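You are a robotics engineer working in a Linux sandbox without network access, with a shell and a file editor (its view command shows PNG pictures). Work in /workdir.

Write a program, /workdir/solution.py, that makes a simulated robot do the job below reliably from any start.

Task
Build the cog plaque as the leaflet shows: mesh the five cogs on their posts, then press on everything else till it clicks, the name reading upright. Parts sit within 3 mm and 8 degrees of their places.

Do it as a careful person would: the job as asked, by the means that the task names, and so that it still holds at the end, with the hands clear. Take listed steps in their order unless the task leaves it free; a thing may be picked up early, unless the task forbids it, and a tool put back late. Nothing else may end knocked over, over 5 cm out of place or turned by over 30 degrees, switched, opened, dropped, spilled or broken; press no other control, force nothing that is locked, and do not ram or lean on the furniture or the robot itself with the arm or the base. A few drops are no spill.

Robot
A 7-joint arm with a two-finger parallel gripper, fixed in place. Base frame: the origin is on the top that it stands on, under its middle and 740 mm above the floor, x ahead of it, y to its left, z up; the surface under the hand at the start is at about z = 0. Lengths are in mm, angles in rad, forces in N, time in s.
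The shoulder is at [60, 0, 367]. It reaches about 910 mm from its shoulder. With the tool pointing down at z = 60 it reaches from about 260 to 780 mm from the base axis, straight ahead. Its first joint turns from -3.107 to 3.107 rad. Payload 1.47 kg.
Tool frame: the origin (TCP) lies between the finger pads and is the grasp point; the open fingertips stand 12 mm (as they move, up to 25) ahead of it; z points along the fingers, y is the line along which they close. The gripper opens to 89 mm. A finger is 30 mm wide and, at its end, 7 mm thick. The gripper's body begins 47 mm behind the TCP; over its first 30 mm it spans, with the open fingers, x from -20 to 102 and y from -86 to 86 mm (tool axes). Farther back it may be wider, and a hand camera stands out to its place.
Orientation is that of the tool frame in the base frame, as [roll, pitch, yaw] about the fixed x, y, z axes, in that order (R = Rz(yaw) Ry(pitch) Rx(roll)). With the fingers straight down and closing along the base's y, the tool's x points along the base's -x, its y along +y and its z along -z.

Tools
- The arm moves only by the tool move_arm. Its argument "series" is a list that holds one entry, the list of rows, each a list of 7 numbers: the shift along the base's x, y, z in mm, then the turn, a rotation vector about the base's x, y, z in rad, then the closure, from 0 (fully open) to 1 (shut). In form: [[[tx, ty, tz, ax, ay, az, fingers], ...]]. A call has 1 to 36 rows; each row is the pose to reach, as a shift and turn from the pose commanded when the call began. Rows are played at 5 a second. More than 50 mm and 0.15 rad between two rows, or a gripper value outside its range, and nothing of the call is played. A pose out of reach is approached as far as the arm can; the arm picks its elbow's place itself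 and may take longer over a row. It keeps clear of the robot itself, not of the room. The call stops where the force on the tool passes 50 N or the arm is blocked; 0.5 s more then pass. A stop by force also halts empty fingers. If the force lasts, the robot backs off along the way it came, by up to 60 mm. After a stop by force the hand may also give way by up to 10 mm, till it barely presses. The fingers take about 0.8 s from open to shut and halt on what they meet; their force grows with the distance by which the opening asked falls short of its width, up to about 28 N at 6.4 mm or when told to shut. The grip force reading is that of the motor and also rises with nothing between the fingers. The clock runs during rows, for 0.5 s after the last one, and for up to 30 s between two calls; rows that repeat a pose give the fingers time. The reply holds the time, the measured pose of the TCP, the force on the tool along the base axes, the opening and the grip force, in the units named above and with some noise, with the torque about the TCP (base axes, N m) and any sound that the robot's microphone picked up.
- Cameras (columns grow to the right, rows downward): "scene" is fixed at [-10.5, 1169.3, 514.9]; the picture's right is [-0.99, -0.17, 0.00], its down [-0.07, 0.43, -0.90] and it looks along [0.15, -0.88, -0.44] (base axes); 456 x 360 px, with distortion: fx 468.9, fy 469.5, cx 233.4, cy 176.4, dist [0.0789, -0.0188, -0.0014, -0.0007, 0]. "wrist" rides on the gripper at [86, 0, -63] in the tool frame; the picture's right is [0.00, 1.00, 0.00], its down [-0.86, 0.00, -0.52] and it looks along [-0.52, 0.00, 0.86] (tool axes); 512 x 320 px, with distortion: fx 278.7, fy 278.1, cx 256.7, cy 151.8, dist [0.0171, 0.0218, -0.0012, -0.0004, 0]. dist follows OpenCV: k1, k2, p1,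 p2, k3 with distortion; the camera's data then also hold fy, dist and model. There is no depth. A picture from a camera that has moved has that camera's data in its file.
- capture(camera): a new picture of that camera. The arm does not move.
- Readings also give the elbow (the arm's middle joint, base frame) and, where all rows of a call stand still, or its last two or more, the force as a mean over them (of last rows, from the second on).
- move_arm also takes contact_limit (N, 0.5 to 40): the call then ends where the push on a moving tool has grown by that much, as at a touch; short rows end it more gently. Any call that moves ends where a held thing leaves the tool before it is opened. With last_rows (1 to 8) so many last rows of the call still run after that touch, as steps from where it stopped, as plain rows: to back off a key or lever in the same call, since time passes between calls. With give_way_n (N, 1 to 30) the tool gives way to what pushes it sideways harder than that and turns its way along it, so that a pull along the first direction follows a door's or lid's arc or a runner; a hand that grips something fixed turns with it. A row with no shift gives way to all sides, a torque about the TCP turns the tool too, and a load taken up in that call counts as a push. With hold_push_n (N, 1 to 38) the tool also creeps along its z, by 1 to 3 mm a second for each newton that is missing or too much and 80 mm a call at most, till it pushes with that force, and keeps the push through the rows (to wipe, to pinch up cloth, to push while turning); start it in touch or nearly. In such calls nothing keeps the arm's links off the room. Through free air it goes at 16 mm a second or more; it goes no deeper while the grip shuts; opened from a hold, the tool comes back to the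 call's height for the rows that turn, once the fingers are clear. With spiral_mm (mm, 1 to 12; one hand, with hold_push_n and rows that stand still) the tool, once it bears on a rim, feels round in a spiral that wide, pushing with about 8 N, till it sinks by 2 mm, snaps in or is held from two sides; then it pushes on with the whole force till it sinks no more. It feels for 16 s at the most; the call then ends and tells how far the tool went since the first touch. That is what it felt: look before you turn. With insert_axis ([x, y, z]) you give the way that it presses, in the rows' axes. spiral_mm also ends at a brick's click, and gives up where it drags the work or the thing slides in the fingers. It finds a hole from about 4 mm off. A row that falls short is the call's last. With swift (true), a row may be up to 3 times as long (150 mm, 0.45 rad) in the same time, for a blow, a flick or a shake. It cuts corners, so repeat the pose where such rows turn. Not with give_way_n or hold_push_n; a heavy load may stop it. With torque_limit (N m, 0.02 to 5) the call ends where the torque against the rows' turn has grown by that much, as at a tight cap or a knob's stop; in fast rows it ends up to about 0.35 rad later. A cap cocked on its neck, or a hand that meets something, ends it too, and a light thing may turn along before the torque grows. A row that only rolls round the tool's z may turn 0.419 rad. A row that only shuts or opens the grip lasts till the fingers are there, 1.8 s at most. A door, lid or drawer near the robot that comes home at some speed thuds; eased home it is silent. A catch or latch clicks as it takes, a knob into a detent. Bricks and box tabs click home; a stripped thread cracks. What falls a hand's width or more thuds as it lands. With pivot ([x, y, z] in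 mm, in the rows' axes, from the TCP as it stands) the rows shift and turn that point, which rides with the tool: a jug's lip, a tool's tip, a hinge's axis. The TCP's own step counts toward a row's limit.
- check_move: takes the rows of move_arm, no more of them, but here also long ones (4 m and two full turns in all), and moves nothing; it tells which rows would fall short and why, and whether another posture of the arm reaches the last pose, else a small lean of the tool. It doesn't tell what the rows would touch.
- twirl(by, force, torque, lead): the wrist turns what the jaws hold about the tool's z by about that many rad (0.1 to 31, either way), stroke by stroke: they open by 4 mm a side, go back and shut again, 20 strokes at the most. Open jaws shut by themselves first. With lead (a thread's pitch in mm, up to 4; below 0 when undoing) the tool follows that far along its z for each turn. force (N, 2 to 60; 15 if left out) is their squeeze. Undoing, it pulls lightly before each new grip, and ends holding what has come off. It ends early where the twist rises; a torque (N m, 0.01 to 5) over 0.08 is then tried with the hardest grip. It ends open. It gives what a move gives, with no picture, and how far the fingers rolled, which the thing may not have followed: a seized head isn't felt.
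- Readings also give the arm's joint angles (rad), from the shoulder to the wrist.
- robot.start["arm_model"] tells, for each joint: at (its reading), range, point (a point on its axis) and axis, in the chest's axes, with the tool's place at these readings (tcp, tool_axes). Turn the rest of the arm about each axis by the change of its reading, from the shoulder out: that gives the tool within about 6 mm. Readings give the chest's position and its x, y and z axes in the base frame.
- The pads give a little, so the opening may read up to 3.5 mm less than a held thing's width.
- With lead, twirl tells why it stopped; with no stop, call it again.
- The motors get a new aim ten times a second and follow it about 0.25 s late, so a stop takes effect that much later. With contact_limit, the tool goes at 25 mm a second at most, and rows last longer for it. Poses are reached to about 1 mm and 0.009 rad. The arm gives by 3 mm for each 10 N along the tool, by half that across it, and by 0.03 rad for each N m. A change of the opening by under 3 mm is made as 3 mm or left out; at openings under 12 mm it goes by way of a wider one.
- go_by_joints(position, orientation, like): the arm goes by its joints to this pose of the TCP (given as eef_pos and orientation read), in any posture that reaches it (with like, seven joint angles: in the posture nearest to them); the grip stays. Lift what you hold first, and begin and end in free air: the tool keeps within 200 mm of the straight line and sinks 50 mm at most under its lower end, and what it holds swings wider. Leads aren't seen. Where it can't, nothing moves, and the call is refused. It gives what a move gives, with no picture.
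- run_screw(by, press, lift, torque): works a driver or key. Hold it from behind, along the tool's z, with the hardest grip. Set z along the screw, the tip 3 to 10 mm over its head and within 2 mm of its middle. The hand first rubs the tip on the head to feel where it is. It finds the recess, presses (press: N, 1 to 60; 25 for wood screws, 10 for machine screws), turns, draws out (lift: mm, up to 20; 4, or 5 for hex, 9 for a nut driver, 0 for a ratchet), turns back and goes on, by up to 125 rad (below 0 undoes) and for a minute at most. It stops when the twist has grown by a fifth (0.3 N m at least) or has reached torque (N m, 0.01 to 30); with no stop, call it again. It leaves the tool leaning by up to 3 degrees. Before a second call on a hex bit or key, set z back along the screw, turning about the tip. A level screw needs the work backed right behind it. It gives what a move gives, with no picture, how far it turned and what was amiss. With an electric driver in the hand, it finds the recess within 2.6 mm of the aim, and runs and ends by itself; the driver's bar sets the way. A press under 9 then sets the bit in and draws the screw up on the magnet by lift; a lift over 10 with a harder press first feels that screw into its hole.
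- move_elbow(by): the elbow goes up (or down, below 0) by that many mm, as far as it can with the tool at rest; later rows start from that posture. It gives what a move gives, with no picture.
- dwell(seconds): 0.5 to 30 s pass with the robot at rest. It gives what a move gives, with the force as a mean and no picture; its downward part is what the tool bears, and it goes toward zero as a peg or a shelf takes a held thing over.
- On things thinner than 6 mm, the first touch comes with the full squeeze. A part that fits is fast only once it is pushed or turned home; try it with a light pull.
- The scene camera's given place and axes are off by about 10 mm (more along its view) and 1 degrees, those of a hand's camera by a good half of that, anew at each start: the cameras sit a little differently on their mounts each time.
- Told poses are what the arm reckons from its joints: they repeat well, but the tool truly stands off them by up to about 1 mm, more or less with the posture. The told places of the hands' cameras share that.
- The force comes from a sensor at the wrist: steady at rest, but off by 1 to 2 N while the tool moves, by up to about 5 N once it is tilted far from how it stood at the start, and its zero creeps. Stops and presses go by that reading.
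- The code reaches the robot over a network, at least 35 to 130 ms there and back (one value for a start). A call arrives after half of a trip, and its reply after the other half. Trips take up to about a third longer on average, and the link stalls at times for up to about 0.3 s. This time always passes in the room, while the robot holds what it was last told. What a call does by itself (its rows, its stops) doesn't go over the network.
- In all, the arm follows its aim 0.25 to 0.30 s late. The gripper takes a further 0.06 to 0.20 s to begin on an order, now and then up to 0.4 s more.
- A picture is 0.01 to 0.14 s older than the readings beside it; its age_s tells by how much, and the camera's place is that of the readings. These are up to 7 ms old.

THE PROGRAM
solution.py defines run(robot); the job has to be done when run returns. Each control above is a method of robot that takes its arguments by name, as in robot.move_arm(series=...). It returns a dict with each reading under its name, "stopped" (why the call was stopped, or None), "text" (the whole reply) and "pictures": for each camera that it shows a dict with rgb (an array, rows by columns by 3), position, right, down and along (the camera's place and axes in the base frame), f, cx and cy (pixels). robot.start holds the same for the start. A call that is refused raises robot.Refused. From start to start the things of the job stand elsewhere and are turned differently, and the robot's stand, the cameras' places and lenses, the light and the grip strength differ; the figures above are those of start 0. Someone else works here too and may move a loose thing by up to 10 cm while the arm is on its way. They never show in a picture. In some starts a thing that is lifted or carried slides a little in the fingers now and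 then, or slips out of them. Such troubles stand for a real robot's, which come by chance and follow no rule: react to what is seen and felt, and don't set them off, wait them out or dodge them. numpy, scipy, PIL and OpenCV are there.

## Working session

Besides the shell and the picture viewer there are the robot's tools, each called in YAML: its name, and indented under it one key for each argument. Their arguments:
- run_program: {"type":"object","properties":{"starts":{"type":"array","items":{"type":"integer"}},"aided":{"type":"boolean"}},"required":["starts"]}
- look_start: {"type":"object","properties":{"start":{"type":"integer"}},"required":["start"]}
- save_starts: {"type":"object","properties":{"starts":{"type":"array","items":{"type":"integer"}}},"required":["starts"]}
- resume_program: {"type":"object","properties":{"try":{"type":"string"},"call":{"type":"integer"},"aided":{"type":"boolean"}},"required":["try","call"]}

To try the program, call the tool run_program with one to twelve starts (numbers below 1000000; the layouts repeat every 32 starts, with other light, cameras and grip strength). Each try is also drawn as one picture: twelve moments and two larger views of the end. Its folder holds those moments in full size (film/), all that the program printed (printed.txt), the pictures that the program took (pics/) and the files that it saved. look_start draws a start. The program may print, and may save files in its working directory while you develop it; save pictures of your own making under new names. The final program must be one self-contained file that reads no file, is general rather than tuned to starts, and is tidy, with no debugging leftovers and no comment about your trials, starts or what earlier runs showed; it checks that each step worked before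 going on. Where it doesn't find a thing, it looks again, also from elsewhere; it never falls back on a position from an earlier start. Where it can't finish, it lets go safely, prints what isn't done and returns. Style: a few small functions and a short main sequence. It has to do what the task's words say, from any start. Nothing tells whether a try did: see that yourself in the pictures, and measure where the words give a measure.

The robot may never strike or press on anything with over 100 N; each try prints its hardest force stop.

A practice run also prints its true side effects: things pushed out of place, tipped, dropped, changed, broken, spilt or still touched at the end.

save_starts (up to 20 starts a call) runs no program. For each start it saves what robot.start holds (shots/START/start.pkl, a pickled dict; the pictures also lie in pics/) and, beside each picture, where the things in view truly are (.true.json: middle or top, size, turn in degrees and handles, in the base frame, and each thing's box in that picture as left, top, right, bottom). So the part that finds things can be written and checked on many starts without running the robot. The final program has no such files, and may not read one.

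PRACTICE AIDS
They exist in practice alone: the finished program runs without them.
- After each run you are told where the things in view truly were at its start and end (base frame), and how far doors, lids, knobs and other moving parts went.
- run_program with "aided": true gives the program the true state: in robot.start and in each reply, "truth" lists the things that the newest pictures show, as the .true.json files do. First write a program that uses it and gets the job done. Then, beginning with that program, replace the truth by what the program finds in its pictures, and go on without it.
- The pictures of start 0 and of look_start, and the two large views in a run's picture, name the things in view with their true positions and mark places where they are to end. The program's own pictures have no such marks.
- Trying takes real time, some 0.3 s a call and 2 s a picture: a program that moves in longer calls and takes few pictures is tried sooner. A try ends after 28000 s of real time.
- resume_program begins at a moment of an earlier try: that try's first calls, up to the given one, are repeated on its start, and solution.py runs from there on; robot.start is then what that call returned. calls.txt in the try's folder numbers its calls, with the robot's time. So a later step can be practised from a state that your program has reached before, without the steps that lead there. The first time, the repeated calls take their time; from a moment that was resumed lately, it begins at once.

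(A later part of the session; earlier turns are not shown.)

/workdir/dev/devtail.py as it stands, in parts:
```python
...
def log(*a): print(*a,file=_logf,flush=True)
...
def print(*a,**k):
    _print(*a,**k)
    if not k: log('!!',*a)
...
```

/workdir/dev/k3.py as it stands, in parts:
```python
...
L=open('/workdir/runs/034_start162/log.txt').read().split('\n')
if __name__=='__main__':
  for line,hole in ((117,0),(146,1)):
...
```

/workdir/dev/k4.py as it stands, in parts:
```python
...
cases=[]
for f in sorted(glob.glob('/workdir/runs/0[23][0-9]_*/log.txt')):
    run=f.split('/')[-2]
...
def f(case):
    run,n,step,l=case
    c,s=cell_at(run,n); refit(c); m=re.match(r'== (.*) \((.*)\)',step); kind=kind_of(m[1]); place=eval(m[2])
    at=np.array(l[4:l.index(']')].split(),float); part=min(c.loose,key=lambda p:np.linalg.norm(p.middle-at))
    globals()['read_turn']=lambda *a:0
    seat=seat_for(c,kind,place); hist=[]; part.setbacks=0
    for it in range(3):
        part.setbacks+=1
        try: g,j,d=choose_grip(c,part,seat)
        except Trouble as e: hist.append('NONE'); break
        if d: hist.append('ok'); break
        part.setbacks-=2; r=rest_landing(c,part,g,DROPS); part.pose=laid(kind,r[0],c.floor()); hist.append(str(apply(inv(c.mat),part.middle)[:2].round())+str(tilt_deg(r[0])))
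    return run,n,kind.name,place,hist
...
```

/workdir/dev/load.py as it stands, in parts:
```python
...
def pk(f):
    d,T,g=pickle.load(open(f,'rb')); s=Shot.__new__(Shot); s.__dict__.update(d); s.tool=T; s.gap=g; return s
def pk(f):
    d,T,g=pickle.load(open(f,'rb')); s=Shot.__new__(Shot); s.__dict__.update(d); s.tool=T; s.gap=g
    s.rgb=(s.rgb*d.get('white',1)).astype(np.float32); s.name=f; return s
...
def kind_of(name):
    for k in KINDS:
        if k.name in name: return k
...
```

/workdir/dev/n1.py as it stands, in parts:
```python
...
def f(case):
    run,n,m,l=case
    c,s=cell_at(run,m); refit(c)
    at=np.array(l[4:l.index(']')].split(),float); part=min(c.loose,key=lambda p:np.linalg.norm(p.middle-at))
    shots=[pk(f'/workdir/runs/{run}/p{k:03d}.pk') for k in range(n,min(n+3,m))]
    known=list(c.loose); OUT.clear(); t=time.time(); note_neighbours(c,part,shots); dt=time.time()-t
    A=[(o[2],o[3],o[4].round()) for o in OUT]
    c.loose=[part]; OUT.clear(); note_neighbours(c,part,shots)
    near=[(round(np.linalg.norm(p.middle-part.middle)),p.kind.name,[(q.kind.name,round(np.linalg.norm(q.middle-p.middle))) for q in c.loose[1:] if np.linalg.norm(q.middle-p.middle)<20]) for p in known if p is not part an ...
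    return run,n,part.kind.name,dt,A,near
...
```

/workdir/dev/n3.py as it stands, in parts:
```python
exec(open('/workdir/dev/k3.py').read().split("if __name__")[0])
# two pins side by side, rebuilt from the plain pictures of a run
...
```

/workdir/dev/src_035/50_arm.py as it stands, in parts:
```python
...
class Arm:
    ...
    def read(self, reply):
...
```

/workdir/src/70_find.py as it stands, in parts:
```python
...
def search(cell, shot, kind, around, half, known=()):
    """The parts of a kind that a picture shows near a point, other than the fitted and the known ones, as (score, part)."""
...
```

View /workdir/pics/fin.png

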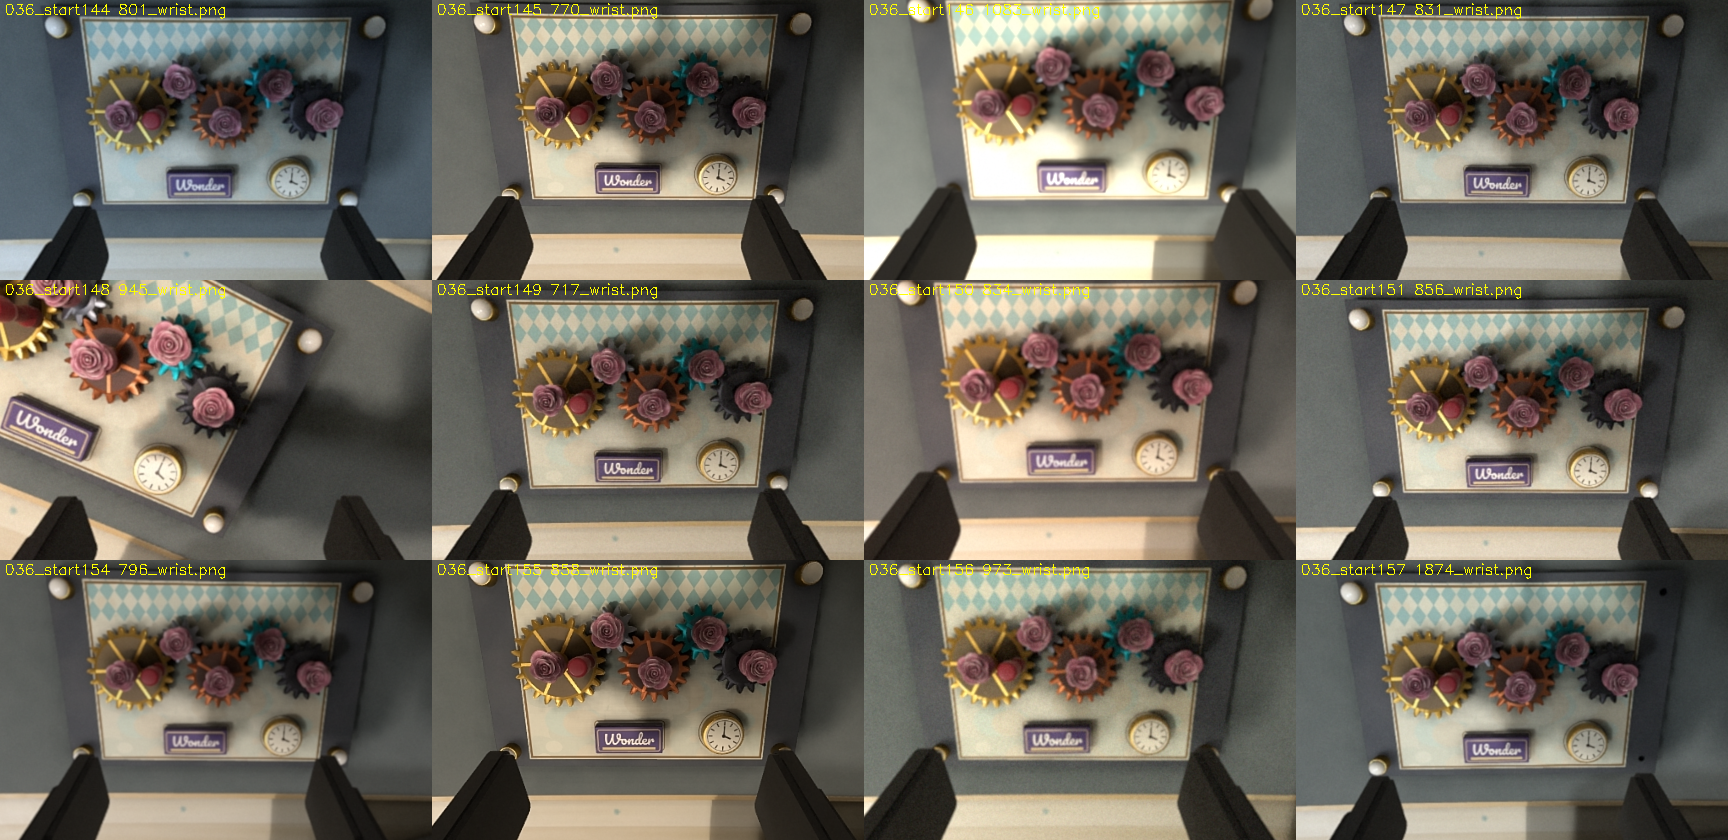

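run_program:
  starts: [157,158,159,160,161,163,164,165,166,167,168,169]
  aided: true

```text
start 157: the program ran to its end; ended at 1274 s after 823 calls; force stops 0; side effects: none; picture: runs/037_start157/film.png
truly, at the start (base frame, mm): brass cog middle [349.0, 425.0, 15.0], turned -90.0 degrees; steel cog middle [146.0, 593.0, 14.0], turned 86.0 degrees; copper cog middle [403.0, 550.0, 15.0], turned 12.0 degrees; teal cog middle [268.0, 405.0, 15.0], turned 84.0 degrees; iron cog middle [320.0, 523.0, 15.0], turned 29.0 degrees; pink rose cap middle [231.0, 486.0, 15.0], turned 29.0 degrees; pink rose cap middle [394.0, 135.0, 15.0], turned 1.0 degrees; pink rose cap middle [135.0, 364.0, 9.0], turned 122.0 degrees; pink rose cap middle [332.0, -144.0, 15.0], turned 120.0 degrees; pink rose cap middle [141.0, 501.0, 13.0], turned 147.0 degrees; pearl pin middle [259.0, -10.0, 13.0], turned 69.0 degrees; pearl pin middle [341.0, -75.0, 13.0], turned -13.0 degrees; pearl pin middle [274.0, -87.0, 13.0], turned -128.0 degrees; crank knob middle [415.0, -39.0, 10.0], turned 17.0 degrees; clock dial middle [344.0, 24.0, 11.0], turned -25.0 degrees; name plate middle [231.0, 60.0, 11.0], turned -10.0 degrees
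truly, at the end (base frame, mm): brass cog middle [286.0, 291.0, 33.0], turned -91.0 degrees; steel cog middle [310.0, 248.0, 33.0], turned 125.0 degrees; copper cog middle [282.0, 218.0, 33.0], turned 53.0 degrees; teal cog middle [308.0, 182.0, 33.0], turned 45.0 degrees; iron cog middle [287.0, 147.0, 33.0], turned 103.0 degrees; pink rose cap middle [283.0, 219.0, 51.0], turned -14.0 degrees; pink rose cap middle [310.0, 249.0, 51.0], turned 28.0 degrees; pink rose cap middle [308.0, 182.0, 51.0], turned 110.0 degrees; pink rose cap middle [287.0, 147.0, 51.0], turned -133.0 degrees; pink rose cap middle [287.0, 291.0, 51.0], turned -128.0 degrees; pearl pin middle [209.0, 341.0, 23.0], turned -172.0 degrees; pearl pin middle [347.0, 108.0, 23.0], turned -136.0 degrees; pearl pin middle [349.0, 340.0, 23.0], turned 129.0 degrees; pearl pin middle [-63.0, 94.0, 7.0], turned -22.0 degrees; crank knob middle [286.0, 268.0, 48.0], turned -166.0 degrees; clock dial middle [226.0, 161.0, 25.0], turned -91.0 degrees
Trying again: the move was stopped: the held thing left the tool; the commanded pose is now the measured one.
Trying again: there is no place to look from.
Trying again: there is no place to look from.
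Trying again: there is no place to look from.
Trying again: there is no place to look from.
Trying again: there is no place to look from.
Trying again: there is no place to look from.
The pearl pin is left for later.
Trying again: the dial cannot be brought to its place as it is held.
Trying again: there is no place to look from.
Trying again: there is no place to look from.
Trying again: there is no place to look from.
Trying again: there is no place to look from.
Trying again: there is no place to look from.
Trying again: there is no place to look from.
The pearl pin is left for later.
Trying again: there is no place to look from.
Trying again: there is no place to look from.
Trying again: there is no place to look from.
Trying again: there is no place to look from.
Trying again: there is no place to look from.
Trying again: there is no place to look from.
The pearl pin is left for later.
Trying again: there is no place to look from.
Trying again: there is no place to look from.
Trying again: there is no place to look from.
Trying again: there is no place to look from.
Trying again: there is no place to look from.
Trying again: there is no place to look from.
The pearl pin is left for later.
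Not fitted: pearl pin.

start 158: the program ran to its end; ended at 1238 s after 766 calls; force stops 0; side effects: none; picture: runs/037_start158/film.png
truly, at the start (base frame, mm): brass cog middle [689.0, 195.0, 15.0], turned -135.0 degrees; steel cog middle [699.0, 454.0, 12.0], turned 134.0 degrees; copper cog middle [793.0, 234.0, 15.0], turned 14.0 degrees; teal cog middle [599.0, 244.0, 15.0], turned -132.0 degrees; iron cog middle [802.0, 350.0, 13.0], turned -103.0 degrees; pink rose cap middle [387.0, 239.0, 9.0], turned -109.0 degrees; pink rose cap middle [445.0, -92.0, 15.0], turned -135.0 degrees; pink rose cap middle [634.0, 324.0, 15.0], turned -56.0 degrees; pink rose cap middle [296.0, -110.0, 15.0], turned -100.0 degrees; pink rose cap middle [442.0, 215.0, 15.0], turned 132.0 degrees; pearl pin middle [190.0, -77.0, 21.0], turned -135.0 degrees; pearl pin middle [295.0, -267.0, 7.0], turned 152.0 degrees; pearl pin middle [346.0, -148.0, 13.0], turned -75.0 degrees; crank knob middle [335.0, -88.0, 12.0], turned 24.0 degrees; clock dial middle [385.0, -99.0, 11.0], turned 146.0 degrees; name plate middle [296.0, -5.0, 11.0], turned 67.0 degrees
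truly, at the end (base frame, mm): brass cog middle [548.0, 144.0, 33.0], turned -133.0 degrees; steel cog middle [535.0, 96.0, 33.0], turned 149.0 degrees; copper cog middle [494.0, 95.0, 33.0], turned 156.0 degrees; teal cog middle [487.0, 51.0, 33.0], turned -53.0 degrees; iron cog middle [447.0, 42.0, 33.0], turned -167.0 degrees; pink rose cap middle [495.0, 95.0, 51.0], turned -81.0 degrees; pink rose cap middle [536.0, 96.0, 51.0], turned -137.0 degrees; pink rose cap middle [549.0, 143.0, 51.0], turned -140.0 degrees; pink rose cap middle [487.0, 52.0, 51.0], turned -25.0 degrees; pink rose cap middle [446.0, 42.0, 51.0], turned 157.0 degrees; pearl pin middle [529.0, 234.0, 23.0], turned -123.0 degrees; pearl pin middle [462.0, -29.0, 23.0], turned 120.0 degrees; pearl pin middle [627.0, 134.0, 23.0], turned 91.0 degrees; pearl pin middle [364.0, 71.0, 24.0], turned 60.0 degrees; crank knob middle [532.0, 127.0, 48.0], turned 124.0 degrees; clock dial middle [413.0, 95.0, 25.0], turned -138.0 degrees
All parts are fitted.

start 159: the program ran to its end; ended at 1257 s after 789 calls; force stops 0; side effects: none; picture: runs/037_start159/film.png
truly, at the start (base frame, mm): brass cog middle [349.0, 525.0, 15.0], turned -90.0 degrees; steel cog middle [300.0, 720.0, 12.0], turned 170.0 degrees; copper cog middle [399.0, 613.0, 15.0], turned 149.0 degrees; teal cog middle [257.0, 515.0, 15.0], turned -21.0 degrees; iron cog middle [135.0, 684.0, 12.0], turned -98.0 degrees; pink rose cap middle [162.0, 377.0, 15.0], turned -122.0 degrees; pink rose cap middle [379.0, 150.0, 15.0], turned -90.0 degrees; pink rose cap middle [105.0, 324.0, 9.0], turned -174.0 degrees; pink rose cap middle [351.0, -41.0, 16.0], turned 76.0 degrees; pink rose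 cap middle [116.0, 480.0, 9.0], turned -154.0 degrees; pearl pin middle [352.0, 11.0, 13.0], turned -80.0 degrees; pearl pin middle [320.0, 43.0, 13.0], turned 157.0 degrees; pearl pin middle [320.0, 10.0, 13.0], turned -9.0 degrees; pearl pin middle [307.0, 82.0, 13.0], turned -20.0 degrees; crank knob middle [391.0, 29.0, 12.0], turned -144.0 degrees; clock dial middle [304.0, 140.0, 11.0], turned -90.0 degrees
truly, at the end (base frame, mm): brass cog middle [287.0, 392.0, 33.0], turned -88.0 degrees; steel cog middle [312.0, 349.0, 33.0], turned -23.0 degrees; copper cog middle [283.0, 319.0, 33.0], turned -179.0 degrees; teal cog middle [310.0, 283.0, 33.0], turned 20.0 degrees; iron cog middle [287.0, 248.0, 33.0], turned -49.0 degrees; pink rose cap middle [312.0, 349.0, 51.0], turned -154.0 degrees; pink rose cap middle [287.0, 392.0, 51.0], turned 37.0 degrees; pink rose cap middle [284.0, 319.0, 51.0], turned -119.0 degrees; pink rose cap middle [288.0, 248.0, 51.0], turned -141.0 degrees; pink rose cap middle [309.0, 283.0, 51.0], turned 108.0 degrees; pearl pin middle [209.0, 209.0, 23.0], turned -61.0 degrees; pearl pin middle [209.0, 441.0, 23.0], turned -147.0 degrees; pearl pin middle [349.0, 209.0, 23.0], turned -108.0 degrees; pearl pin middle [349.0, 441.0, 23.0], turned 119.0 degrees; crank knob middle [288.0, 369.0, 48.0], turned 118.0 degrees; clock dial middle [227.0, 261.0, 25.0], turned -90.0 degrees
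All parts are fitted.

start 160: the program ran to its end; ended at 1366 s after 817 calls; force stops 0; side effects: none; picture: runs/037_start160/film.png
truly, at the start (base frame, mm): brass cog middle [349.0, 475.0, 15.0], turned -90.0 degrees; steel cog middle [274.0, 560.0, 15.0], turned -67.0 degrees; copper cog middle [334.0, 631.0, 15.0], turned 71.0 degrees; teal cog middle [257.0, 465.0, 15.0], turned -21.0 degrees; iron cog middle [232.0, 640.0, 15.0], turned 32.0 degrees; pink rose cap middle [165.0, 297.0, 15.0], turned -69.0 degrees; pink rose cap middle [404.0, 184.0, 15.0], turned 96.0 degrees; pink rose cap middle [120.0, 519.0, 9.0], turned -38.0 degrees; pink rose cap middle [430.0, 35.0, 10.0], turned -68.0 degrees; pink rose cap middle [85.0, 394.0, 9.0], turned 113.0 degrees; pearl pin middle [236.0, -136.0, 7.0], turned 9.0 degrees; pearl pin middle [288.0, 27.0, 13.0], turned -113.0 degrees; pearl pin middle [446.0, -165.0, 8.0], turned 96.0 degrees; pearl pin middle [404.0, -123.0, 7.0], turned -142.0 degrees; crank knob middle [342.0, 28.0, 12.0], turned -56.0 degrees; clock dial middle [315.0, 114.0, 11.0], turned 0.0 degrees
truly, at the end (base frame, mm): brass cog middle [287.0, 342.0, 33.0], turned -90.0 degrees; steel cog middle [311.0, 299.0, 33.0], turned -19.0 degrees; copper cog middle [283.0, 269.0, 33.0], turned 59.0 degrees; teal cog middle [310.0, 233.0, 33.0], turned -107.0 degrees; iron cog middle [287.0, 198.0, 33.0], turned 53.0 degrees; pink rose cap middle [312.0, 300.0, 51.0], turned -86.0 degrees; pink rose cap middle [310.0, 233.0, 51.0], turned -24.0 degrees; pink rose cap middle [287.0, 342.0, 51.0], turned 19.0 degrees; pink rose cap middle [283.0, 269.0, 51.0], turned 61.0 degrees; pink rose cap middle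 [287.0, 198.0, 51.0], turned 55.0 degrees; pearl pin middle [209.0, 391.0, 23.0], turned -44.0 degrees; pearl pin middle [208.0, 159.0, 23.0], turned -158.0 degrees; pearl pin middle [349.0, 391.0, 23.0], turned 150.0 degrees; pearl pin middle [348.0, 159.0, 23.0], turned 168.0 degrees; crank knob middle [287.0, 318.0, 48.0], turned 77.0 degrees; clock dial middle [227.0, 211.0, 25.0], turned -90.0 degrees
Trying again: the pearl pin cannot be brought to its place as it is held.
Trying again: the pearl pin cannot be brought to its place as it is held.
Trying again: the move was stopped: stopped in row 2: the arm was blocked (arm near the robot's body); the commanded pose is now the measured one.
All parts are fitted.

start 161: the program ran to its end; ended at 1252 s after 775 calls; force stops 0; side effects: none; picture: runs/037_start161/film.png
truly, at the start (base frame, mm): brass cog middle [359.0, 467.0, 15.0], turned 158.0 degrees; steel cog middle [274.0, 593.0, 15.0], turned 150.0 degrees; copper cog middle [357.0, 660.0, 14.0], turned -110.0 degrees; teal cog middle [257.0, 465.0, 15.0], turned -21.0 degrees; iron cog middle [183.0, 603.0, 15.0], turned 28.0 degrees; pink rose cap middle [50.0, 434.0, 9.0], turned 6.0 degrees; pink rose cap middle [380.0, 66.0, 15.0], turned 68.0 degrees; pink rose cap middle [188.0, 530.0, 15.0], turned 127.0 degrees; pink rose cap middle [292.0, 16.0, 15.0], turned 31.0 degrees; pink rose cap middle [134.0, 409.0, 9.0], turned -5.0 degrees; pearl pin middle [303.0, -45.0, 13.0], turned 113.0 degrees; pearl pin middle [419.0, -51.0, 7.0], turned -91.0 degrees; crank knob middle [253.0, 42.0, 12.0], turned -147.0 degrees; clock dial middle [304.0, 90.0, 11.0], turned -90.0 degrees; name plate middle [107.0, 246.0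, 5.0], turned 15.0 degrees; slate plaque middle [279.0, 275.0, 27.0], turned -90.0 degrees
truly, at the end (base frame, mm): brass cog middle [287.0, 343.0, 33.0], turned -90.0 degrees; steel cog middle [311.0, 300.0, 33.0], turned 164.0 degrees; copper cog middle [284.0, 269.0, 33.0], turned 31.0 degrees; teal cog middle [310.0, 234.0, 33.0], turned 18.0 degrees; iron cog middle [288.0, 199.0, 33.0], turned 58.0 degrees; pink rose cap middle [288.0, 199.0, 51.0], turned -89.0 degrees; pink rose cap middle [284.0, 269.0, 51.0], turned 161.0 degrees; pink rose cap middle [286.0, 343.0, 51.0], turned 77.0 degrees; pink rose cap middle [311.0, 300.0, 51.0], turned 66.0 degrees; pink rose cap middle [310.0, 233.0, 51.0], turned -114.0 degrees; pearl pin middle [349.0, 392.0, 23.0], turned -146.0 degrees; pearl pin middle [349.0, 160.0, 23.0], turned -10.0 degrees; pearl pin middle [209.0, 392.0, 23.0], turned -138.0 degrees; pearl pin middle [209.0, 160.0, 23.0], turned -45.0 degrees; crank knob middle [287.0, 319.0, 48.0], turned 116.0 degrees; clock dial middle [227.0, 212.0, 25.0], turned -91.0 degrees
All parts are fitted.

start 163: the program ran to its end; ended at 1050 s after 677 calls; force stops 0; side effects: none; picture: runs/037_start163/film.png
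truly, at the start (base frame, mm): brass cog middle [525.0, -349.0, 15.0], turned 180.0 degrees; steel cog middle [666.0, -144.0, 13.0], turned 40.0 degrees; copper cog middle [619.0, -406.0, 15.0], turned 13.0 degrees; teal cog middle [515.0, -257.0, 15.0], turned -111.0 degrees; iron cog middle [708.0, -257.0, 14.0], turned 27.0 degrees; pink rose cap middle [431.0, -106.0, 9.0], turned 22.0 degrees; pink rose cap middle [123.0, -379.0, 15.0], turned -123.0 degrees; pink rose cap middle [595.0, -215.0, 15.0], turned -73.0 degrees; pink rose cap middle [40.0, -343.0, 15.0], turned -15.0 degrees; pink rose cap middle [243.0, -104.0, 9.0], turned -166.0 degrees; pearl pin middle [4.0, -217.0, 13.0], turned -29.0 degrees; pearl pin middle [-53.0, -399.0, 13.0], turned 49.0 degrees; pearl pin middle [82.0, -311.0, 13.0], turned 95.0 degrees; pearl pin middle [44.0, -385.0, 13.0], turned 46.0 degrees; crank knob middle [25.0, -294.0, 12.0], turned 88.0 degrees; clock dial middle [156.0, -300.0, 11.0], turned 114.0 degrees
truly, at the end (base frame, mm): brass cog middle [391.0, -286.0, 33.0], turned -179.0 degrees; steel cog middle [349.0, -311.0, 33.0], turned 82.0 degrees; copper cog middle [318.0, -283.0, 33.0], turned -22.0 degrees; teal cog middle [282.0, -309.0, 33.0], turned -156.0 degrees; iron cog middle [247.0, -287.0, 33.0], turned 5.0 degrees; pink rose cap middle [319.0, -283.0, 51.0], turned -94.0 degrees; pink rose cap middle [391.0, -286.0, 51.0], turned -36.0 degrees; pink rose cap middle [283.0, -309.0, 51.0], turned -125.0 degrees; pink rose cap middle [349.0, -310.0, 51.0], turned 2.0 degrees; pink rose cap middle [247.0, -288.0, 51.0], turned 143.0 degrees; pearl pin middle [440.0, -208.0, 23.0], turned 88.0 degrees; pearl pin middle [208.0, -348.0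, 23.0], turned 172.0 degrees; pearl pin middle [208.0, -208.0, 23.0], turned 76.0 degrees; pearl pin middle [441.0, -348.0, 24.0], turned 75.0 degrees; crank knob middle [368.0, -286.0, 48.0], turned 106.0 degrees; clock dial middle [260.0, -226.0, 25.0], turned -180.0 degrees
All parts are fitted.

start 164: the program ran to its end; ended at 1662 s after 1173 calls; force stops 0; side effects: cog rose1 on the floor; picture: runs/037_start164/film.png
truly, at the start (base frame, mm): brass cog middle [349.0, 525.0, 15.0], turned -90.0 degrees; steel cog middle [325.0, 718.0, 12.0], turned 22.0 degrees; copper cog middle [291.0, 621.0, 15.0], turned -29.0 degrees; teal cog middle [275.0, 511.0, 15.0], turned 177.0 degrees; iron cog middle [191.0, 703.0, 15.0], turned 121.0 degrees; pink rose cap middle [122.0, 378.0, 9.0], turned 54.0 degrees; pink rose cap middle [379.0, 150.0, 15.0], turned -90.0 degrees; pink rose cap middle [137.0, 504.0, 12.0], turned -7.0 degrees; pink rose cap middle [393.0, 62.0, 15.0], turned -6.0 degrees; pink rose cap middle [70.0, 442.0, 9.0], turned 175.0 degrees; pearl pin middle [345.0, 31.0, 13.0], turned 136.0 degrees; pearl pin middle [263.0, 22.0, 13.0], turned 41.0 degrees; pearl pin middle [320.0, -63.0, 8.0], turned -35.0 degrees; pearl pin middle [407.0, -69.0, 7.0], turned 52.0 degrees; crank knob middle [345.0, -77.0, 6.0], turned -74.0 degrees; clock dial middle [304.0, 140.0, 11.0], turned -90.0 degrees
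truly, at the end (base frame, mm): brass cog middle [286.0, 392.0, 33.0], turned -89.0 degrees; steel cog middle [311.0, 349.0, 33.0], turned -157.0 degrees; copper cog middle [283.0, 319.0, 33.0], turned 9.0 degrees; teal cog middle [309.0, 283.0, 33.0], turned -67.0 degrees; iron cog middle [287.0, 248.0, 33.0], turned -23.0 degrees; pink rose cap middle [311.0, 350.0, 51.0], turned 60.0 degrees; pink rose cap middle [309.0, 282.0, 51.0], turned 174.0 degrees; pink rose cap middle [286.0, 391.0, 51.0], turned 129.0 degrees; pink rose cap middle [283.0, 319.0, 51.0], turned 91.0 degrees; pearl pin middle [348.0, 209.0, 23.0], turned -133.0 degrees; pearl pin middle [209.0, 441.0, 23.0], turned 166.0 degrees; pearl pin middle [209.0, 210.0, 24.0], turned -93.0 degrees; pearl pin middle [349.0, 441.0, 23.0], turned 146.0 degrees; crank knob middle [287.0, 369.0, 48.0], turned 13.0 degrees; clock dial middle [227.0, 261.0, 25.0], turned -91.0 degrees; name plate middle [223.0, 339.0, 25.0], turned -89.0 degrees
Trying again: the crank knob is no longer where it was seen.
Trying again: the move was stopped: the held thing left the tool; the commanded pose is now the measured one.
No loose rose cap is found.
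No loose rose cap is found.
No loose rose cap is found.
No loose rose cap is found.
Not fitted: rose cap.

start 165: the program ran to its end; ended at 1227 s after 774 calls; force stops 0; side effects: none; picture: runs/037_start165/film.png
truly, at the start (base frame, mm): brass cog middle [349.0, 575.0, 15.0], turned -90.0 degrees; steel cog middle [345.0, 749.0, 15.0], turned 76.0 degrees; copper cog middle [264.0, 649.0, 15.0], turned 168.0 degrees; teal cog middle [257.0, 565.0, 15.0], turned -21.0 degrees; iron cog middle [146.0, 748.0, 14.0], turned 144.0 degrees; pink rose cap middle [101.0, 431.0, 9.0], turned -118.0 degrees; pink rose cap middle [391.0, 274.0, 15.0], turned -173.0 degrees; pink rose cap middle [152.0, 673.0, 15.0], turned -148.0 degrees; pink rose cap middle [6.0, 536.0, 9.0], turned -48.0 degrees; pearl pin middle [418.0, 6.0, 7.0], turned -40.0 degrees; pearl pin middle [327.0, 106.0, 13.0], turned 178.0 degrees; pearl pin middle [337.0, 64.0, 13.0], turned 144.0 degrees; pearl pin middle [421.0, 144.0, 7.0], turned 107.0 degrees; crank knob middle [311.0, -8.0, 10.0], turned -97.0 degrees; clock dial middle [369.0, 194.0, 11.0], turned -31.0 degrees; name plate middle [119.0, 339.0, 5.0], turned -38.0 degrees
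truly, at the end (base frame, mm): brass cog middle [287.0, 442.0, 33.0], turned -88.0 degrees; steel cog middle [311.0, 400.0, 33.0], turned -122.0 degrees; copper cog middle [283.0, 369.0, 33.0], turned -139.0 degrees; teal cog middle [310.0, 333.0, 33.0], turned 24.0 degrees; iron cog middle [288.0, 298.0, 33.0], turned -119.0 degrees; pink rose cap middle [284.0, 369.0, 51.0], turned -109.0 degrees; pink rose cap middle [286.0, 442.0, 51.0], turned 109.0 degrees; pink rose cap middle [310.0, 333.0, 51.0], turned 162.0 degrees; pink rose cap middle [311.0, 399.0, 51.0], turned -164.0 degrees; pink rose cap middle [288.0, 299.0, 51.0], turned -29.0 degrees; pearl pin middle [209.0, 260.0, 23.0], turned -76.0 degrees; pearl pin middle [209.0, 492.0, 23.0], turned -140.0 degrees; pearl pin middle [349.0, 259.0, 23.0], turned -67.0 degrees; pearl pin middle [349.0, 491.0, 23.0], turned 162.0 degrees; crank knob middle [288.0, 419.0, 48.0], turned 96.0 degrees; clock dial middle [227.0, 312.0, 25.0], turned -90.0 degrees
All parts are fitted.

start 166: the program ran to its end; ended at 1452 s after 900 calls; force stops 0; side effects: none; picture: runs/037_start166/film.png
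truly, at the start (base frame, mm): brass cog middle [349.0, 475.0, 15.0], turned -90.0 degrees; steel cog middle [263.0, 530.0, 15.0], turned -108.0 degrees; copper cog middle [349.0, 621.0, 15.0], turned -141.0 degrees; teal cog middle [257.0, 465.0, 15.0], turned -21.0 degrees; iron cog middle [151.0, 636.0, 15.0], turned -146.0 degrees; pink rose cap middle [112.0, 395.0, 9.0], turned 59.0 degrees; pink rose cap middle [348.0, 105.0, 15.0], turned -53.0 degrees; pink rose cap middle [90.0, 440.0, 9.0], turned 11.0 degrees; pink rose cap middle [361.0, -9.0, 15.0], turned 176.0 degrees; pink rose cap middle [168.0, 495.0, 15.0], turned -26.0 degrees; pearl pin middle [422.0, -52.0, 7.0], turned 14.0 degrees; pearl pin middle [318.0, -139.0, 7.0], turned 171.0 degrees; pearl pin middle [275.0, 16.0, 13.0], turned -137.0 degrees; pearl pin middle [255.0, -22.0, 13.0], turned -128.0 degrees; crank knob middle [318.0, -5.0, 12.0], turned 135.0 degrees; clock dial middle [285.0, 82.0, 11.0], turned 109.0 degrees
truly, at the end (base frame, mm): brass cog middle [288.0, 342.0, 33.0], turned -89.0 degrees; steel cog middle [312.0, 299.0, 33.0], turned -44.0 degrees; copper cog middle [284.0, 269.0, 33.0], turned -104.0 degrees; teal cog middle [310.0, 233.0, 33.0], turned -83.0 degrees; iron cog middle [288.0, 197.0, 33.0], turned -108.0 degrees; pink rose cap middle [311.0, 233.0, 51.0], turned -40.0 degrees; pink rose cap middle [312.0, 300.0, 51.0], turned -39.0 degrees; pink rose cap middle [284.0, 269.0, 51.0], turned 29.0 degrees; pink rose cap middle [289.0, 198.0, 51.0], turned -82.0 degrees; pink rose cap middle [287.0, 342.0, 51.0], turned 28.0 degrees; pearl pin middle [209.0, 159.0, 23.0], turned 129.0 degrees; pearl pin middle [349.0, 159.0, 23.0], turned 101.0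 degrees; pearl pin middle [210.0, 391.0, 23.0], turned 147.0 degrees; pearl pin middle [350.0, 391.0, 23.0], turned 176.0 degrees; crank knob middle [288.0, 318.0, 48.0], turned 118.0 degrees; clock dial middle [227.0, 211.0, 25.0], turned -90.0 degrees
Trying again: the brass cog is no longer where it was seen.
Trying again: the move was stopped: the held thing left the tool; the commanded pose is now the measured one.
Trying again: the pearl pin has slipped out.
Trying again: the move was stopped: the held thing left the tool; the commanded pose is now the measured one.
All parts are fitted.

start 167: the program ran to its end; ended at 1282 s after 785 calls; force stops 0; side effects: none; picture: runs/037_start167/film.png
truly, at the start (base frame, mm): brass cog middle [625.0, -349.0, 15.0], turned -180.0 degrees; steel cog middle [772.0, -265.0, 15.0], turned 93.0 degrees; copper cog middle [801.0, -347.0, 15.0], turned 105.0 degrees; teal cog middle [634.0, -249.0, 15.0], turned -85.0 degrees; iron cog middle [783.0, -192.0, 15.0], turned -4.0 degrees; pink rose cap middle [683.0, -183.0, 15.0], turned -34.0 degrees; pink rose cap middle [323.0, -393.0, 15.0], turned 6.0 degrees; pink rose cap middle [535.0, -60.0, 9.0], turned 157.0 degrees; pink rose cap middle [168.0, -305.0, 15.0], turned -85.0 degrees; pink rose cap middle [338.0, -99.0, 9.0], turned 35.0 degrees; pearl pin middle [31.0, -252.0, 7.0], turned 163.0 degrees; pearl pin middle [122.0, -377.0, 13.0], turned 143.0 degrees; pearl pin middle [84.0, -422.0, 7.0], turned -12.0 degrees; pearl pin middle [192.0, -401.0, 13.0], turned 59.0 degrees; crank knob middle [32.0, -318.0, 9.0], turned -130.0 degrees; clock dial middle [227.0, -325.0, 11.0], turned -115.0 degrees
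truly, at the end (base frame, mm): brass cog middle [492.0, -287.0, 33.0], turned 179.0 degrees; steel cog middle [449.0, -311.0, 33.0], turned 12.0 degrees; copper cog middle [419.0, -284.0, 33.0], turned -61.0 degrees; teal cog middle [383.0, -310.0, 33.0], turned -122.0 degrees; iron cog middle [348.0, -288.0, 33.0], turned 74.0 degrees; pink rose cap middle [492.0, -287.0, 51.0], turned -81.0 degrees; pink rose cap middle [383.0, -310.0, 51.0], turned 93.0 degrees; pink rose cap middle [348.0, -288.0, 51.0], turned 74.0 degrees; pink rose cap middle [449.0, -311.0, 51.0], turned 14.0 degrees; pink rose cap middle [418.0, -284.0, 51.0], turned 56.0 degrees; pearl pin middle [309.0, -209.0, 23.0], turned 76.0 degrees; pearl pin middle [309.0, -349.0, 23.0], turned -138.0 degrees; pearl pin middle [541.0, -349.0, 23.0], turned 46.0 degrees; pearl pin middle [541.0, -209.0, 23.0], turned 72.0 degrees; crank knob middle [468.0, -287.0, 48.0], turned 67.0 degrees; clock dial middle [361.0, -227.0, 25.0], turned -179.0 degrees
Trying again: the teal cog is no longer where it was seen.
All parts are fitted.

start 168: the program ran to its end; ended at 1290 s after 796 calls; force stops 0; side effects: none; picture: runs/037_start168/film.png
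truly, at the start (base frame, mm): brass cog middle [625.0, -349.0, 15.0], turned -180.0 degrees; steel cog middle [804.0, -304.0, 15.0], turned -43.0 degrees; copper cog middle [745.0, -415.0, 14.0], turned 155.0 degrees; teal cog middle [631.0, -254.0, 15.0], turned 105.0 degrees; iron cog middle [818.0, -220.0, 13.0], turned 77.0 degrees; pink rose cap middle [533.0, -94.0, 9.0], turned -129.0 degrees; pink rose cap middle [430.0, -392.0, 15.0], turned 177.0 degrees; pink rose cap middle [602.0, -26.0, 9.0], turned -121.0 degrees; pink rose cap middle [177.0, -407.0, 15.0], turned -83.0 degrees; pink rose cap middle [650.0, -140.0, 12.0], turned -5.0 degrees; pearl pin middle [52.0, -419.0, 7.0], turned 16.0 degrees; pearl pin middle [4.0, -255.0, 8.0], turned 28.0 degrees; pearl pin middle [26.0, -380.0, 7.0], turned -155.0 degrees; pearl pin middle [26.0, -350.0, 8.0], turned -114.0 degrees; crank knob middle [55.0, -219.0, 12.0], turned 74.0 degrees; clock dial middle [213.0, -294.0, 11.0], turned -137.0 degrees
truly, at the end (base frame, mm): brass cog middle [492.0, -287.0, 33.0], turned 180.0 degrees; steel cog middle [449.0, -312.0, 33.0], turned -168.0 degrees; copper cog middle [418.0, -284.0, 33.0], turned -68.0 degrees; teal cog middle [383.0, -310.0, 33.0], turned 39.0 degrees; iron cog middle [348.0, -288.0, 33.0], turned 16.0 degrees; pink rose cap middle [449.0, -312.0, 51.0], turned -173.0 degrees; pink rose cap middle [382.0, -309.0, 51.0], turned 44.0 degrees; pink rose cap middle [419.0, -284.0, 51.0], turned -111.0 degrees; pink rose cap middle [491.0, -286.0, 51.0], turned 27.0 degrees; pink rose cap middle [347.0, -287.0, 51.0], turned 40.0 degrees; pearl pin middle [309.0, -349.0, 23.0], turned 177.0 degrees; pearl pin middle [541.0, -349.0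, 23.0], turned -7.0 degrees; pearl pin middle [308.0, -209.0, 24.0], turned 155.0 degrees; pearl pin middle [541.0, -209.0, 23.0], turned -143.0 degrees; crank knob middle [468.0, -287.0, 48.0], turned 76.0 degrees; clock dial middle [361.0, -227.0, 25.0], turned -180.0 degrees
All parts are fitted.

start 169: the program ran to its end; ended at 1248 s after 801 calls; force stops 0; side effects: none; picture: runs/037_start169/film.png
truly, at the start (base frame, mm): brass cog middle [625.0, -349.0, 15.0], turned 180.0 degrees; steel cog middle [678.0, -270.0, 15.0], turned 116.0 degrees; copper cog middle [809.0, -177.0, 14.0], turned 87.0 degrees; teal cog middle [615.0, -257.0, 15.0], turned -111.0 degrees; iron cog middle [777.0, -264.0, 15.0], turned 126.0 degrees; pink rose cap middle [689.0, -213.0, 15.0], turned 177.0 degrees; pink rose cap middle [230.0, -371.0, 15.0], turned 126.0 degrees; pink rose cap middle [543.0, -67.0, 9.0], turned 9.0 degrees; pink rose cap middle [128.0, -306.0, 15.0], turned 95.0 degrees; pink rose cap middle [639.0, -41.0, 9.0], turned 97.0 degrees; pearl pin middle [109.0, -213.0, 13.0], turned 100.0 degrees; pearl pin middle [30.0, -265.0, 7.0], turned -88.0 degrees; pearl pin middle [182.0, -451.0, 7.0], turned -170.0 degrees; pearl pin middle [103.0, -383.0, 13.0], turned -91.0 degrees; crank knob middle [197.0, -433.0, 6.0], turned 85.0 degrees; clock dial middle [233.0, -314.0, 11.0], turned -152.0 degrees
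truly, at the end (base frame, mm): brass cog middle [490.0, -286.0, 33.0], turned 180.0 degrees; steel cog middle [447.0, -310.0, 33.0], turned 37.0 degrees; copper cog middle [417.0, -282.0, 33.0], turned -161.0 degrees; teal cog middle [381.0, -308.0, 33.0], turned 99.0 degrees; iron cog middle [346.0, -286.0, 33.0], turned -152.0 degrees; pink rose cap middle [448.0, -311.0, 51.0], turned -161.0 degrees; pink rose cap middle [490.0, -287.0, 51.0], turned 166.0 degrees; pink rose cap middle [347.0, -286.0, 51.0], turned -123.0 degrees; pink rose cap middle [417.0, -283.0, 51.0], turned 178.0 degrees; pink rose cap middle [381.0, -307.0, 51.0], turned -1.0 degrees; pearl pin middle [308.0, -207.0, 24.0], turned 107.0 degrees; pearl pin middle [540.0, -208.0, 23.0], turned 103.0 degrees; pearl pin middle [539.0, -348.0, 23.0], turned -46.0 degrees; pearl pin middle [307.0, -346.0, 23.0], turned 179.0 degrees; crank knob middle [466.0, -286.0, 48.0], turned -80.0 degrees; clock dial middle [360.0, -225.0, 25.0], turned -180.0 degrees
Trying again: the iron cog is no longer where it was seen.
All parts are fitted.
```

```bash
cd /workdir && for r in 157 164; do echo == $r; grep -n -B7 -A4 "left the tool" runs/037_start$r/log.txt | cut -c1-260 | head -30; done; echo; grep -H "^?? .*left the tool" runs/0[23]*/log.txt | sed 's/; the commanded pose is now the measured one//' | cut -c1-200
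```

```text
== 157
135-push 8 t 740.4 [210.  341.1  58.7] F [-0.6 -0.5  7.4] gap 0.0 21.5 ['heard: snap']
136-== pearl pin (-116, 70) 742.4
137-examine 93 [59 39 44] tilt 87
138-bedded [(0.34, 88), (0.45, 91), (0.32, 121)]
139-at [270.6 -86.2  13.6] tilt 91 yaw 127.3 key [  91.  -192.9] [-3.7 -0.  21. ] 15 27 stage err [-0.4 -1.2 -0.4] tilt 91/91
140-last look 96 0.48 [-0.2  0.2 -0.1] err [-0.6 -1.  -0.5] tilt 91/91
141-short -0.2 shut t 773.5 [275.  -79.1  34.4] F [0.3 0.4 0.3] gap 14.8 27.7 
142:?? t 778.9 [280.5 401.9 113.4] gap 0.0 the held thing left the tool; the commanded pose is now the measured one []
143:!! Trying again: the move was stopped: the held thing left the tool; the commanded pose is now the measured one.
144-== pearl pin (-116, 70) 781.9
145-examine 99 [59 45 36] tilt 88
146-bedded [(0.34, 88), (0.46, 91), (0.22, 121)]
147-at [342.5 -72.6  13.6] tilt 91 yaw -115.9 key [ 84.  -73.9] [-24.7  -0.   24.5] 15 27 direct err [ 0.5 -1.6 -0.4] tilt 91/91
== 164
126-examine 88 [62 45 65] tilt 6
127-bore [(-0.0, 0.57), (-0.48, 0.32)]
128-bedded [(0.45, 6), (0.5, 0)]
129-neighbour 88 dial 0.43 [356.4 197.   25.4] err [52.4 57.  14.4] tilt 9/0 yaw -1/-90
130-at [379.9 149.6  15.4] tilt 0 yaw -6.1 key [   0.  -240.6] [ 0. -0. 29.] 22 34 direct err [-0.1 -0.4  0.4] tilt 0/0
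131-last look 91 0.49 [ 0.1  0.2 -0.1] err [ 0.  -0.2  0.3] tilt 0/0
132-short 0.5 shut t 681.2 [380.  149.9  35.4] F [-0.4  0.2  1.1] gap 22.1 24.9 
133:?? t 684.2 [231.8 244.  105.6] gap 0.0 the held thing left the tool; the commanded pose is now the measured one []
134:!! Trying again: the move was stopped: the held thing left the tool; the commanded pose is now the measured one.
135-?? t 685.2 [232.1 243.7 105.5] gap 6.1 None ['heard: thud']
136-== rose cap (77.6, 9.3) 686.6
137-!! No loose rose cap is found.
138-== pearl pin (-116, -70) 843.1

runs/025_start33/log.txt:?? t 935.0 [344.8 146.2  64.1] gap 0.0 stopped in row 18: the held thing left the tool []
runs/025_start36/log.txt:?? t 327.9 [191.2 702.4  73.4] gap 0.0 stopped in row 3: the held thing left the tool []
runs/025_start36/log.txt:?? t 886.0 [321.5 445.3 126.5] gap 0.0 the held thing left the tool []
runs/025_start40/log.txt:?? t 129.4 [ 624.5 -348.8   75. ] gap 0.0 stopped in row 3: the held thing left the tool []
runs/025_start40/log.txt:?? t 237.4 [ 743.  -418.3   77. ] gap 0.0 stopped in row 3: the held thing left the tool []
runs/028_start39/log.txt:?? t 352.3 [  53.3 -324.9   67.8] gap 0.0 the held thing left the tool []
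runs/028_start55/log.txt:?? t 202.0 [338.3 550.3 117.6] gap 0.0 the held thing left the tool []
runs/028_start55/log.txt:?? t 830.7 [324.8 380.5 146.7] gap 0.0 the held thing left the tool []
runs/028_start56/log.txt:?? t 470.9 [613.1  68.1 128. ] gap 0.0 the held thing left the tool []
runs/028_start56/log.txt:?? t 645.4 [568.8 229.2 115. ] gap 0.0 the held thing left the tool []
runs/029_start58/log.txt:?? t 334.8 [278.4 495.8  74. ] gap 0.0 stopped in row 3: the held thing left the tool []
runs/029_start61/log.txt:?? t 847.1 [202.5  75.2 164.4] gap 0.0 the held thing left the tool ['heard: thud']
runs/029_start88/log.txt:?? t 478.1 [657.7 201.  104.8] gap 0.0 the held thing left the tool []
runs/029_start88/log.txt:?? t 1112.1 [537.5  52.2 160.7] gap 0.0 stopped in row 4: the held thing left the tool ['heard: thud']
runs/030_start88/log.txt:?? t 894.8 [387.9 121.6 138.7] gap 0.0 the held thing left the tool ['heard: thud']
runs/031_start96/log.txt:?? t 517.4 [251.2 381.  112.1] gap 0.0 the held thing left the tool []
runs/031_start96/log.txt:?? t 910.2 [349.6 458.1 139.9] gap 0.0 stopped in row 6: the held thing left the tool []
runs/031_start97/log.txt:?? t 787.9 [224.2 450.9  61.8] gap 0.0 the held thing left the tool []
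runs/031_start97/log.txt:?? t 1125.0 [106.1 243.7  61.4] gap 0.0 stopped in row 3: the held thing left the tool []
runs/031_start99/log.txt:?? t 273.7 [ 717.3 -257.4   74.8] gap 0.0 stopped in row 3: the held thing left the tool []
runs/032_start111/log.txt:?? t 811.5 [208.2 469.8  94.9] gap 0.0 the held thing left the tool []
runs/032_start115/log.txt:?? t 1174.8 [198.8 325.9  90.6] gap 0.0 stopped in row 6: the held thing left the tool []
runs/034_start162/log.txt:?? t 715.4 [ 543.5 -339.1  259.9] gap 0.0 stopped in row 19: the held thing left the tool ['heard: thud']
runs/035_start136/log.txt:?? t 748.5 [ 469.6 -174.2   95.4] gap 0.0 the held thing left the tool []
runs/035_start140/log.txt:?? t 273.4 [575.4 142.5 117.1] gap 0.0 the held thing left the tool []
runs/037_start157/log.txt:?? t 778.9 [280.5 401.9 113.4] gap 0.0 the held thing left the tool []
runs/037_start164/log.txt:?? t 684.2 [231.8 244.  105.6] gap 0.0 the held thing left the tool []
runs/037_start166/log.txt:?? t 344.2 [269.5 492.  125.7] gap 0.0 the held thing left the tool []
runs/037_start166/log.txt:?? t 881.1 [427.  -53.2  63.1] gap 0.0 stopped in row 3: the held thing left the tool []
runs/037_start166/log.txt:?? t 1229.2 [198.4 130.4 131.4] gap 0.0 the held thing left the tool ['heard: thud']
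```

```bash
cd /workdir && cat > dev/n4.py <<'EOF'
exec(open('/workdir/dev/k3.py').read().split("if __name__")[0])
for f in sorted(glob.glob('/workdir/runs/0[23][0-9]_*/log.txt')):
    run=f.split('/')[-2]
    if int(run[:3])<28: continue
    L=open(f).read().split('\n')
    for i,l in enumerate(L):
        if l.startswith('== '): step=l
        if l.startswith('last look'): n=int(l.split()[2])
        if l.startswith('at '): at=np.array(l[4:l.index(']')].split(),float); how=re.search('direct|stage|loose',l)[0]
        if l.startswith('?? ') and 'left the tool' in l:
            kind=kind_of(re.match(r'== (.*) \(',step)[1]); stop=np.array(l[l.index('[')+1:l.index(']')].split(),float)
            def things(ks):
                out=[]
                for k in ks:
                    try: s=pk(f'/workdir/runs/{run}/p{k:03d}.pk')
                    except Exception: break
                    out+=[(k,np.array(t['centre']),t.get('tilt')) for t in getattr(s,'truth',[]) if kind.name in t['name']]
                return out
            before=things(range(1,n+1)); after=things(range(n+1,n+14))
            new=[(k,c,t) for k,c,t in after if c[2]<50 and all(np.linalg.norm(c-b)>12 for _,b,_ in before[-40:]+before[:40])]
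            print(run,kind.name,how,'from',at[:2].round(),'stop',stop.round(),'row' if 'in row' in l else 'joints','->',[(c,t,round(np.linalg.norm(c[:2]-stop[:2]))) for k,c,t in new[:1]])
EOF
python3 dev/n4.py; sed -n '/def swing/,/def fingers/p' src/50_arm.py; grep -c "^refused" runs/03[57]*/log.txt
```

```text
028_start39 crank knob direct from [  33. -318.] stop [  53. -325.   68.] joints -> [(array([  41., -328.,   10.]), 102, 13)]
028_start55 copper cog direct from [200. 691.] stop [338. 550. 118.] joints -> [(array([331., 571.,  15.]), 0, 22)]
028_start55 pearl pin stage from [294.  16.] stop [325. 380. 147.] joints -> [(array([416., 553.,   9.]), 121, 195)]
028_start56 rose cap direct from [634. 362.] stop [613.  68. 128.] joints -> [(array([583., -15.,  10.]), 82, 88)]
028_start56 rose cap direct from [575. 296.] stop [569. 229. 115.] joints -> [(array([573., 280.,  16.]), 84, 51)]
029_start58 iron cog direct from [279. 495.] stop [278. 496.  74.] row -> [(array([288., 198.,  33.]), 0, 298)]
029_start61 pearl pin direct from [344. -71.] stop [202.  75. 164.] joints -> [(array([274., 181.,  31.]), 156, 128)]
029_start88 rose cap direct from [634. 361.] stop [658. 201. 105.] joints -> [(array([684., 259.,  17.]), 123, 64)]
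029_start88 pearl pin stage from [317. -51.] stop [538.  52. 161.] row -> [(array([583., -26.,  12.]), 180, 90)]
030_start88 rose cap direct from [568. 295.] stop [388. 122. 139.] joints -> [(array([416., 107.,  31.]), 86, 32)]
031_start96 rose cap direct from [118. 519.] stop [251. 381. 112.] joints -> [(array([187., 421.,  16.]), 84, 76)]
031_start96 pearl pin direct from [195. 468.] stop [350. 458. 140.] row -> [(array([397., 507.,  14.]), 91, 68)]
031_start97 pearl pin direct from [200. 468.] stop [224. 451.  62.] joints -> [(array([231., 453.,  14.]), 91, 7)]
031_start97 name plate loose from [106. 246.] stop [106. 244.  61.] row -> [(array([223., 288.,  45.]), 0, 125)]
031_start99 iron cog direct from [ 708. -257.] stop [ 717. -257.   75.] row -> [(array([ 248., -288.,   33.]), 0, 470)]
032_start111 pearl pin direct from [199. 513.] stop [208. 470.  95.] joints -> [(array([174., 393.,  14.]), 91, 84)]
032_start115 name plate direct from [146. 375.] stop [199. 326.  91.] row -> [(array([223., 340.,  45.]), 1, 28)]
034_start162 pearl pin direct from [ 161. -293.] stop [ 544. -339.  260.] row -> [(array([ 515., -380.,   14.]), 91, 50)]
035_start136 rose cap direct from [601. -25.] stop [ 470. -174.   95.] joints -> [(array([ 597., -109.,    9.]), 148, 143)]
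035_start140 teal cog direct from [610. 235.] stop [575. 142. 117.] joints -> [(array([587., 162.,  36.]), 24, 23)]
037_start157 pearl pin stage from [271. -86.] stop [280. 402. 113.] joints -> [(array([-63.,  94.,   7.]), 91, 461)]
037_start164 rose cap direct from [380. 150.] stop [232. 244. 106.] joints -> [(array([  91.,  990., -730.]), 81, 759)]
037_start166 iron cog direct from [151. 636.] stop [270. 492. 126.] joints -> [(array([236., 546.,  15.]), 0, 64)]
037_start166 pearl pin stage from [422. -53.] stop [427. -53.  63.] row -> [(array([ 439., -108.,    8.]), 91, 56)]
037_start166 pearl pin direct from [199. 467.] stop [198. 130. 131.] joints -> [(array([183.,  96.,  14.]), 91, 38)]
    def swing(self, joints, target):
        """Go to a pose by the joints; where that is refused, take the same way in rows."""
        angles = Rotation.from_matrix(target[:3, :3]).as_euler("xyz")
        try:
            return self.read(self.robot.go_by_joints(position=target[:3, 3].tolist(), orientation=angles.tolist(),
                                                     like=joints.tolist()))
        except self.robot.Refused:
            log("refused", self.joints, joints)
            poses = self.chain.forward(np.linspace(self.joints, joints, 300))[0]
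            steps = np.maximum(np.linalg.norm(np.diff(poses[:, :3, 3], axis=0), axis=1) / 30,
                               np.linalg.norm(turn_of(poses[1:] @ inv(poses[:-1])), axis=1) / 0.11)
            rows = [*poses[1:][np.diff(np.r_[0, np.cumsum(steps)] // 1) > 0], target]
            return next(filter(None, (self.play(rows[k:k + 20]) for k in range(0, len(rows), 20))), None)

    def fingers(self, gap):
runs/035_start134/log.txt:2
runs/035_start135/log.txt:1
runs/035_start136/log.txt:2
runs/035_start137/log.txt:1
runs/035_start138/log.txt:1
runs/035_start139/log.txt:4
runs/035_start140/log.txt:3
runs/035_start141/log.txt:4
runs/035_start142/log.txt:1
runs/035_start143/log.txt:2
runs/035_start185/log.txt:1
runs/035_start194/log.txt:2
runs/037_start157/log.txt:0
runs/037_start158/log.txt:1
runs/037_start159/log.txt:2
runs/037_start160/log.txt:8
runs/037_start161/log.txt:2
runs/037_start163/log.txt:2
runs/037_start164/log.txt:2
runs/037_start165/log.txt:1
runs/037_start166/log.txt:2
runs/037_start167/log.txt:1
runs/037_start168/log.txt:3
runs/037_start169/log.txt:3
```

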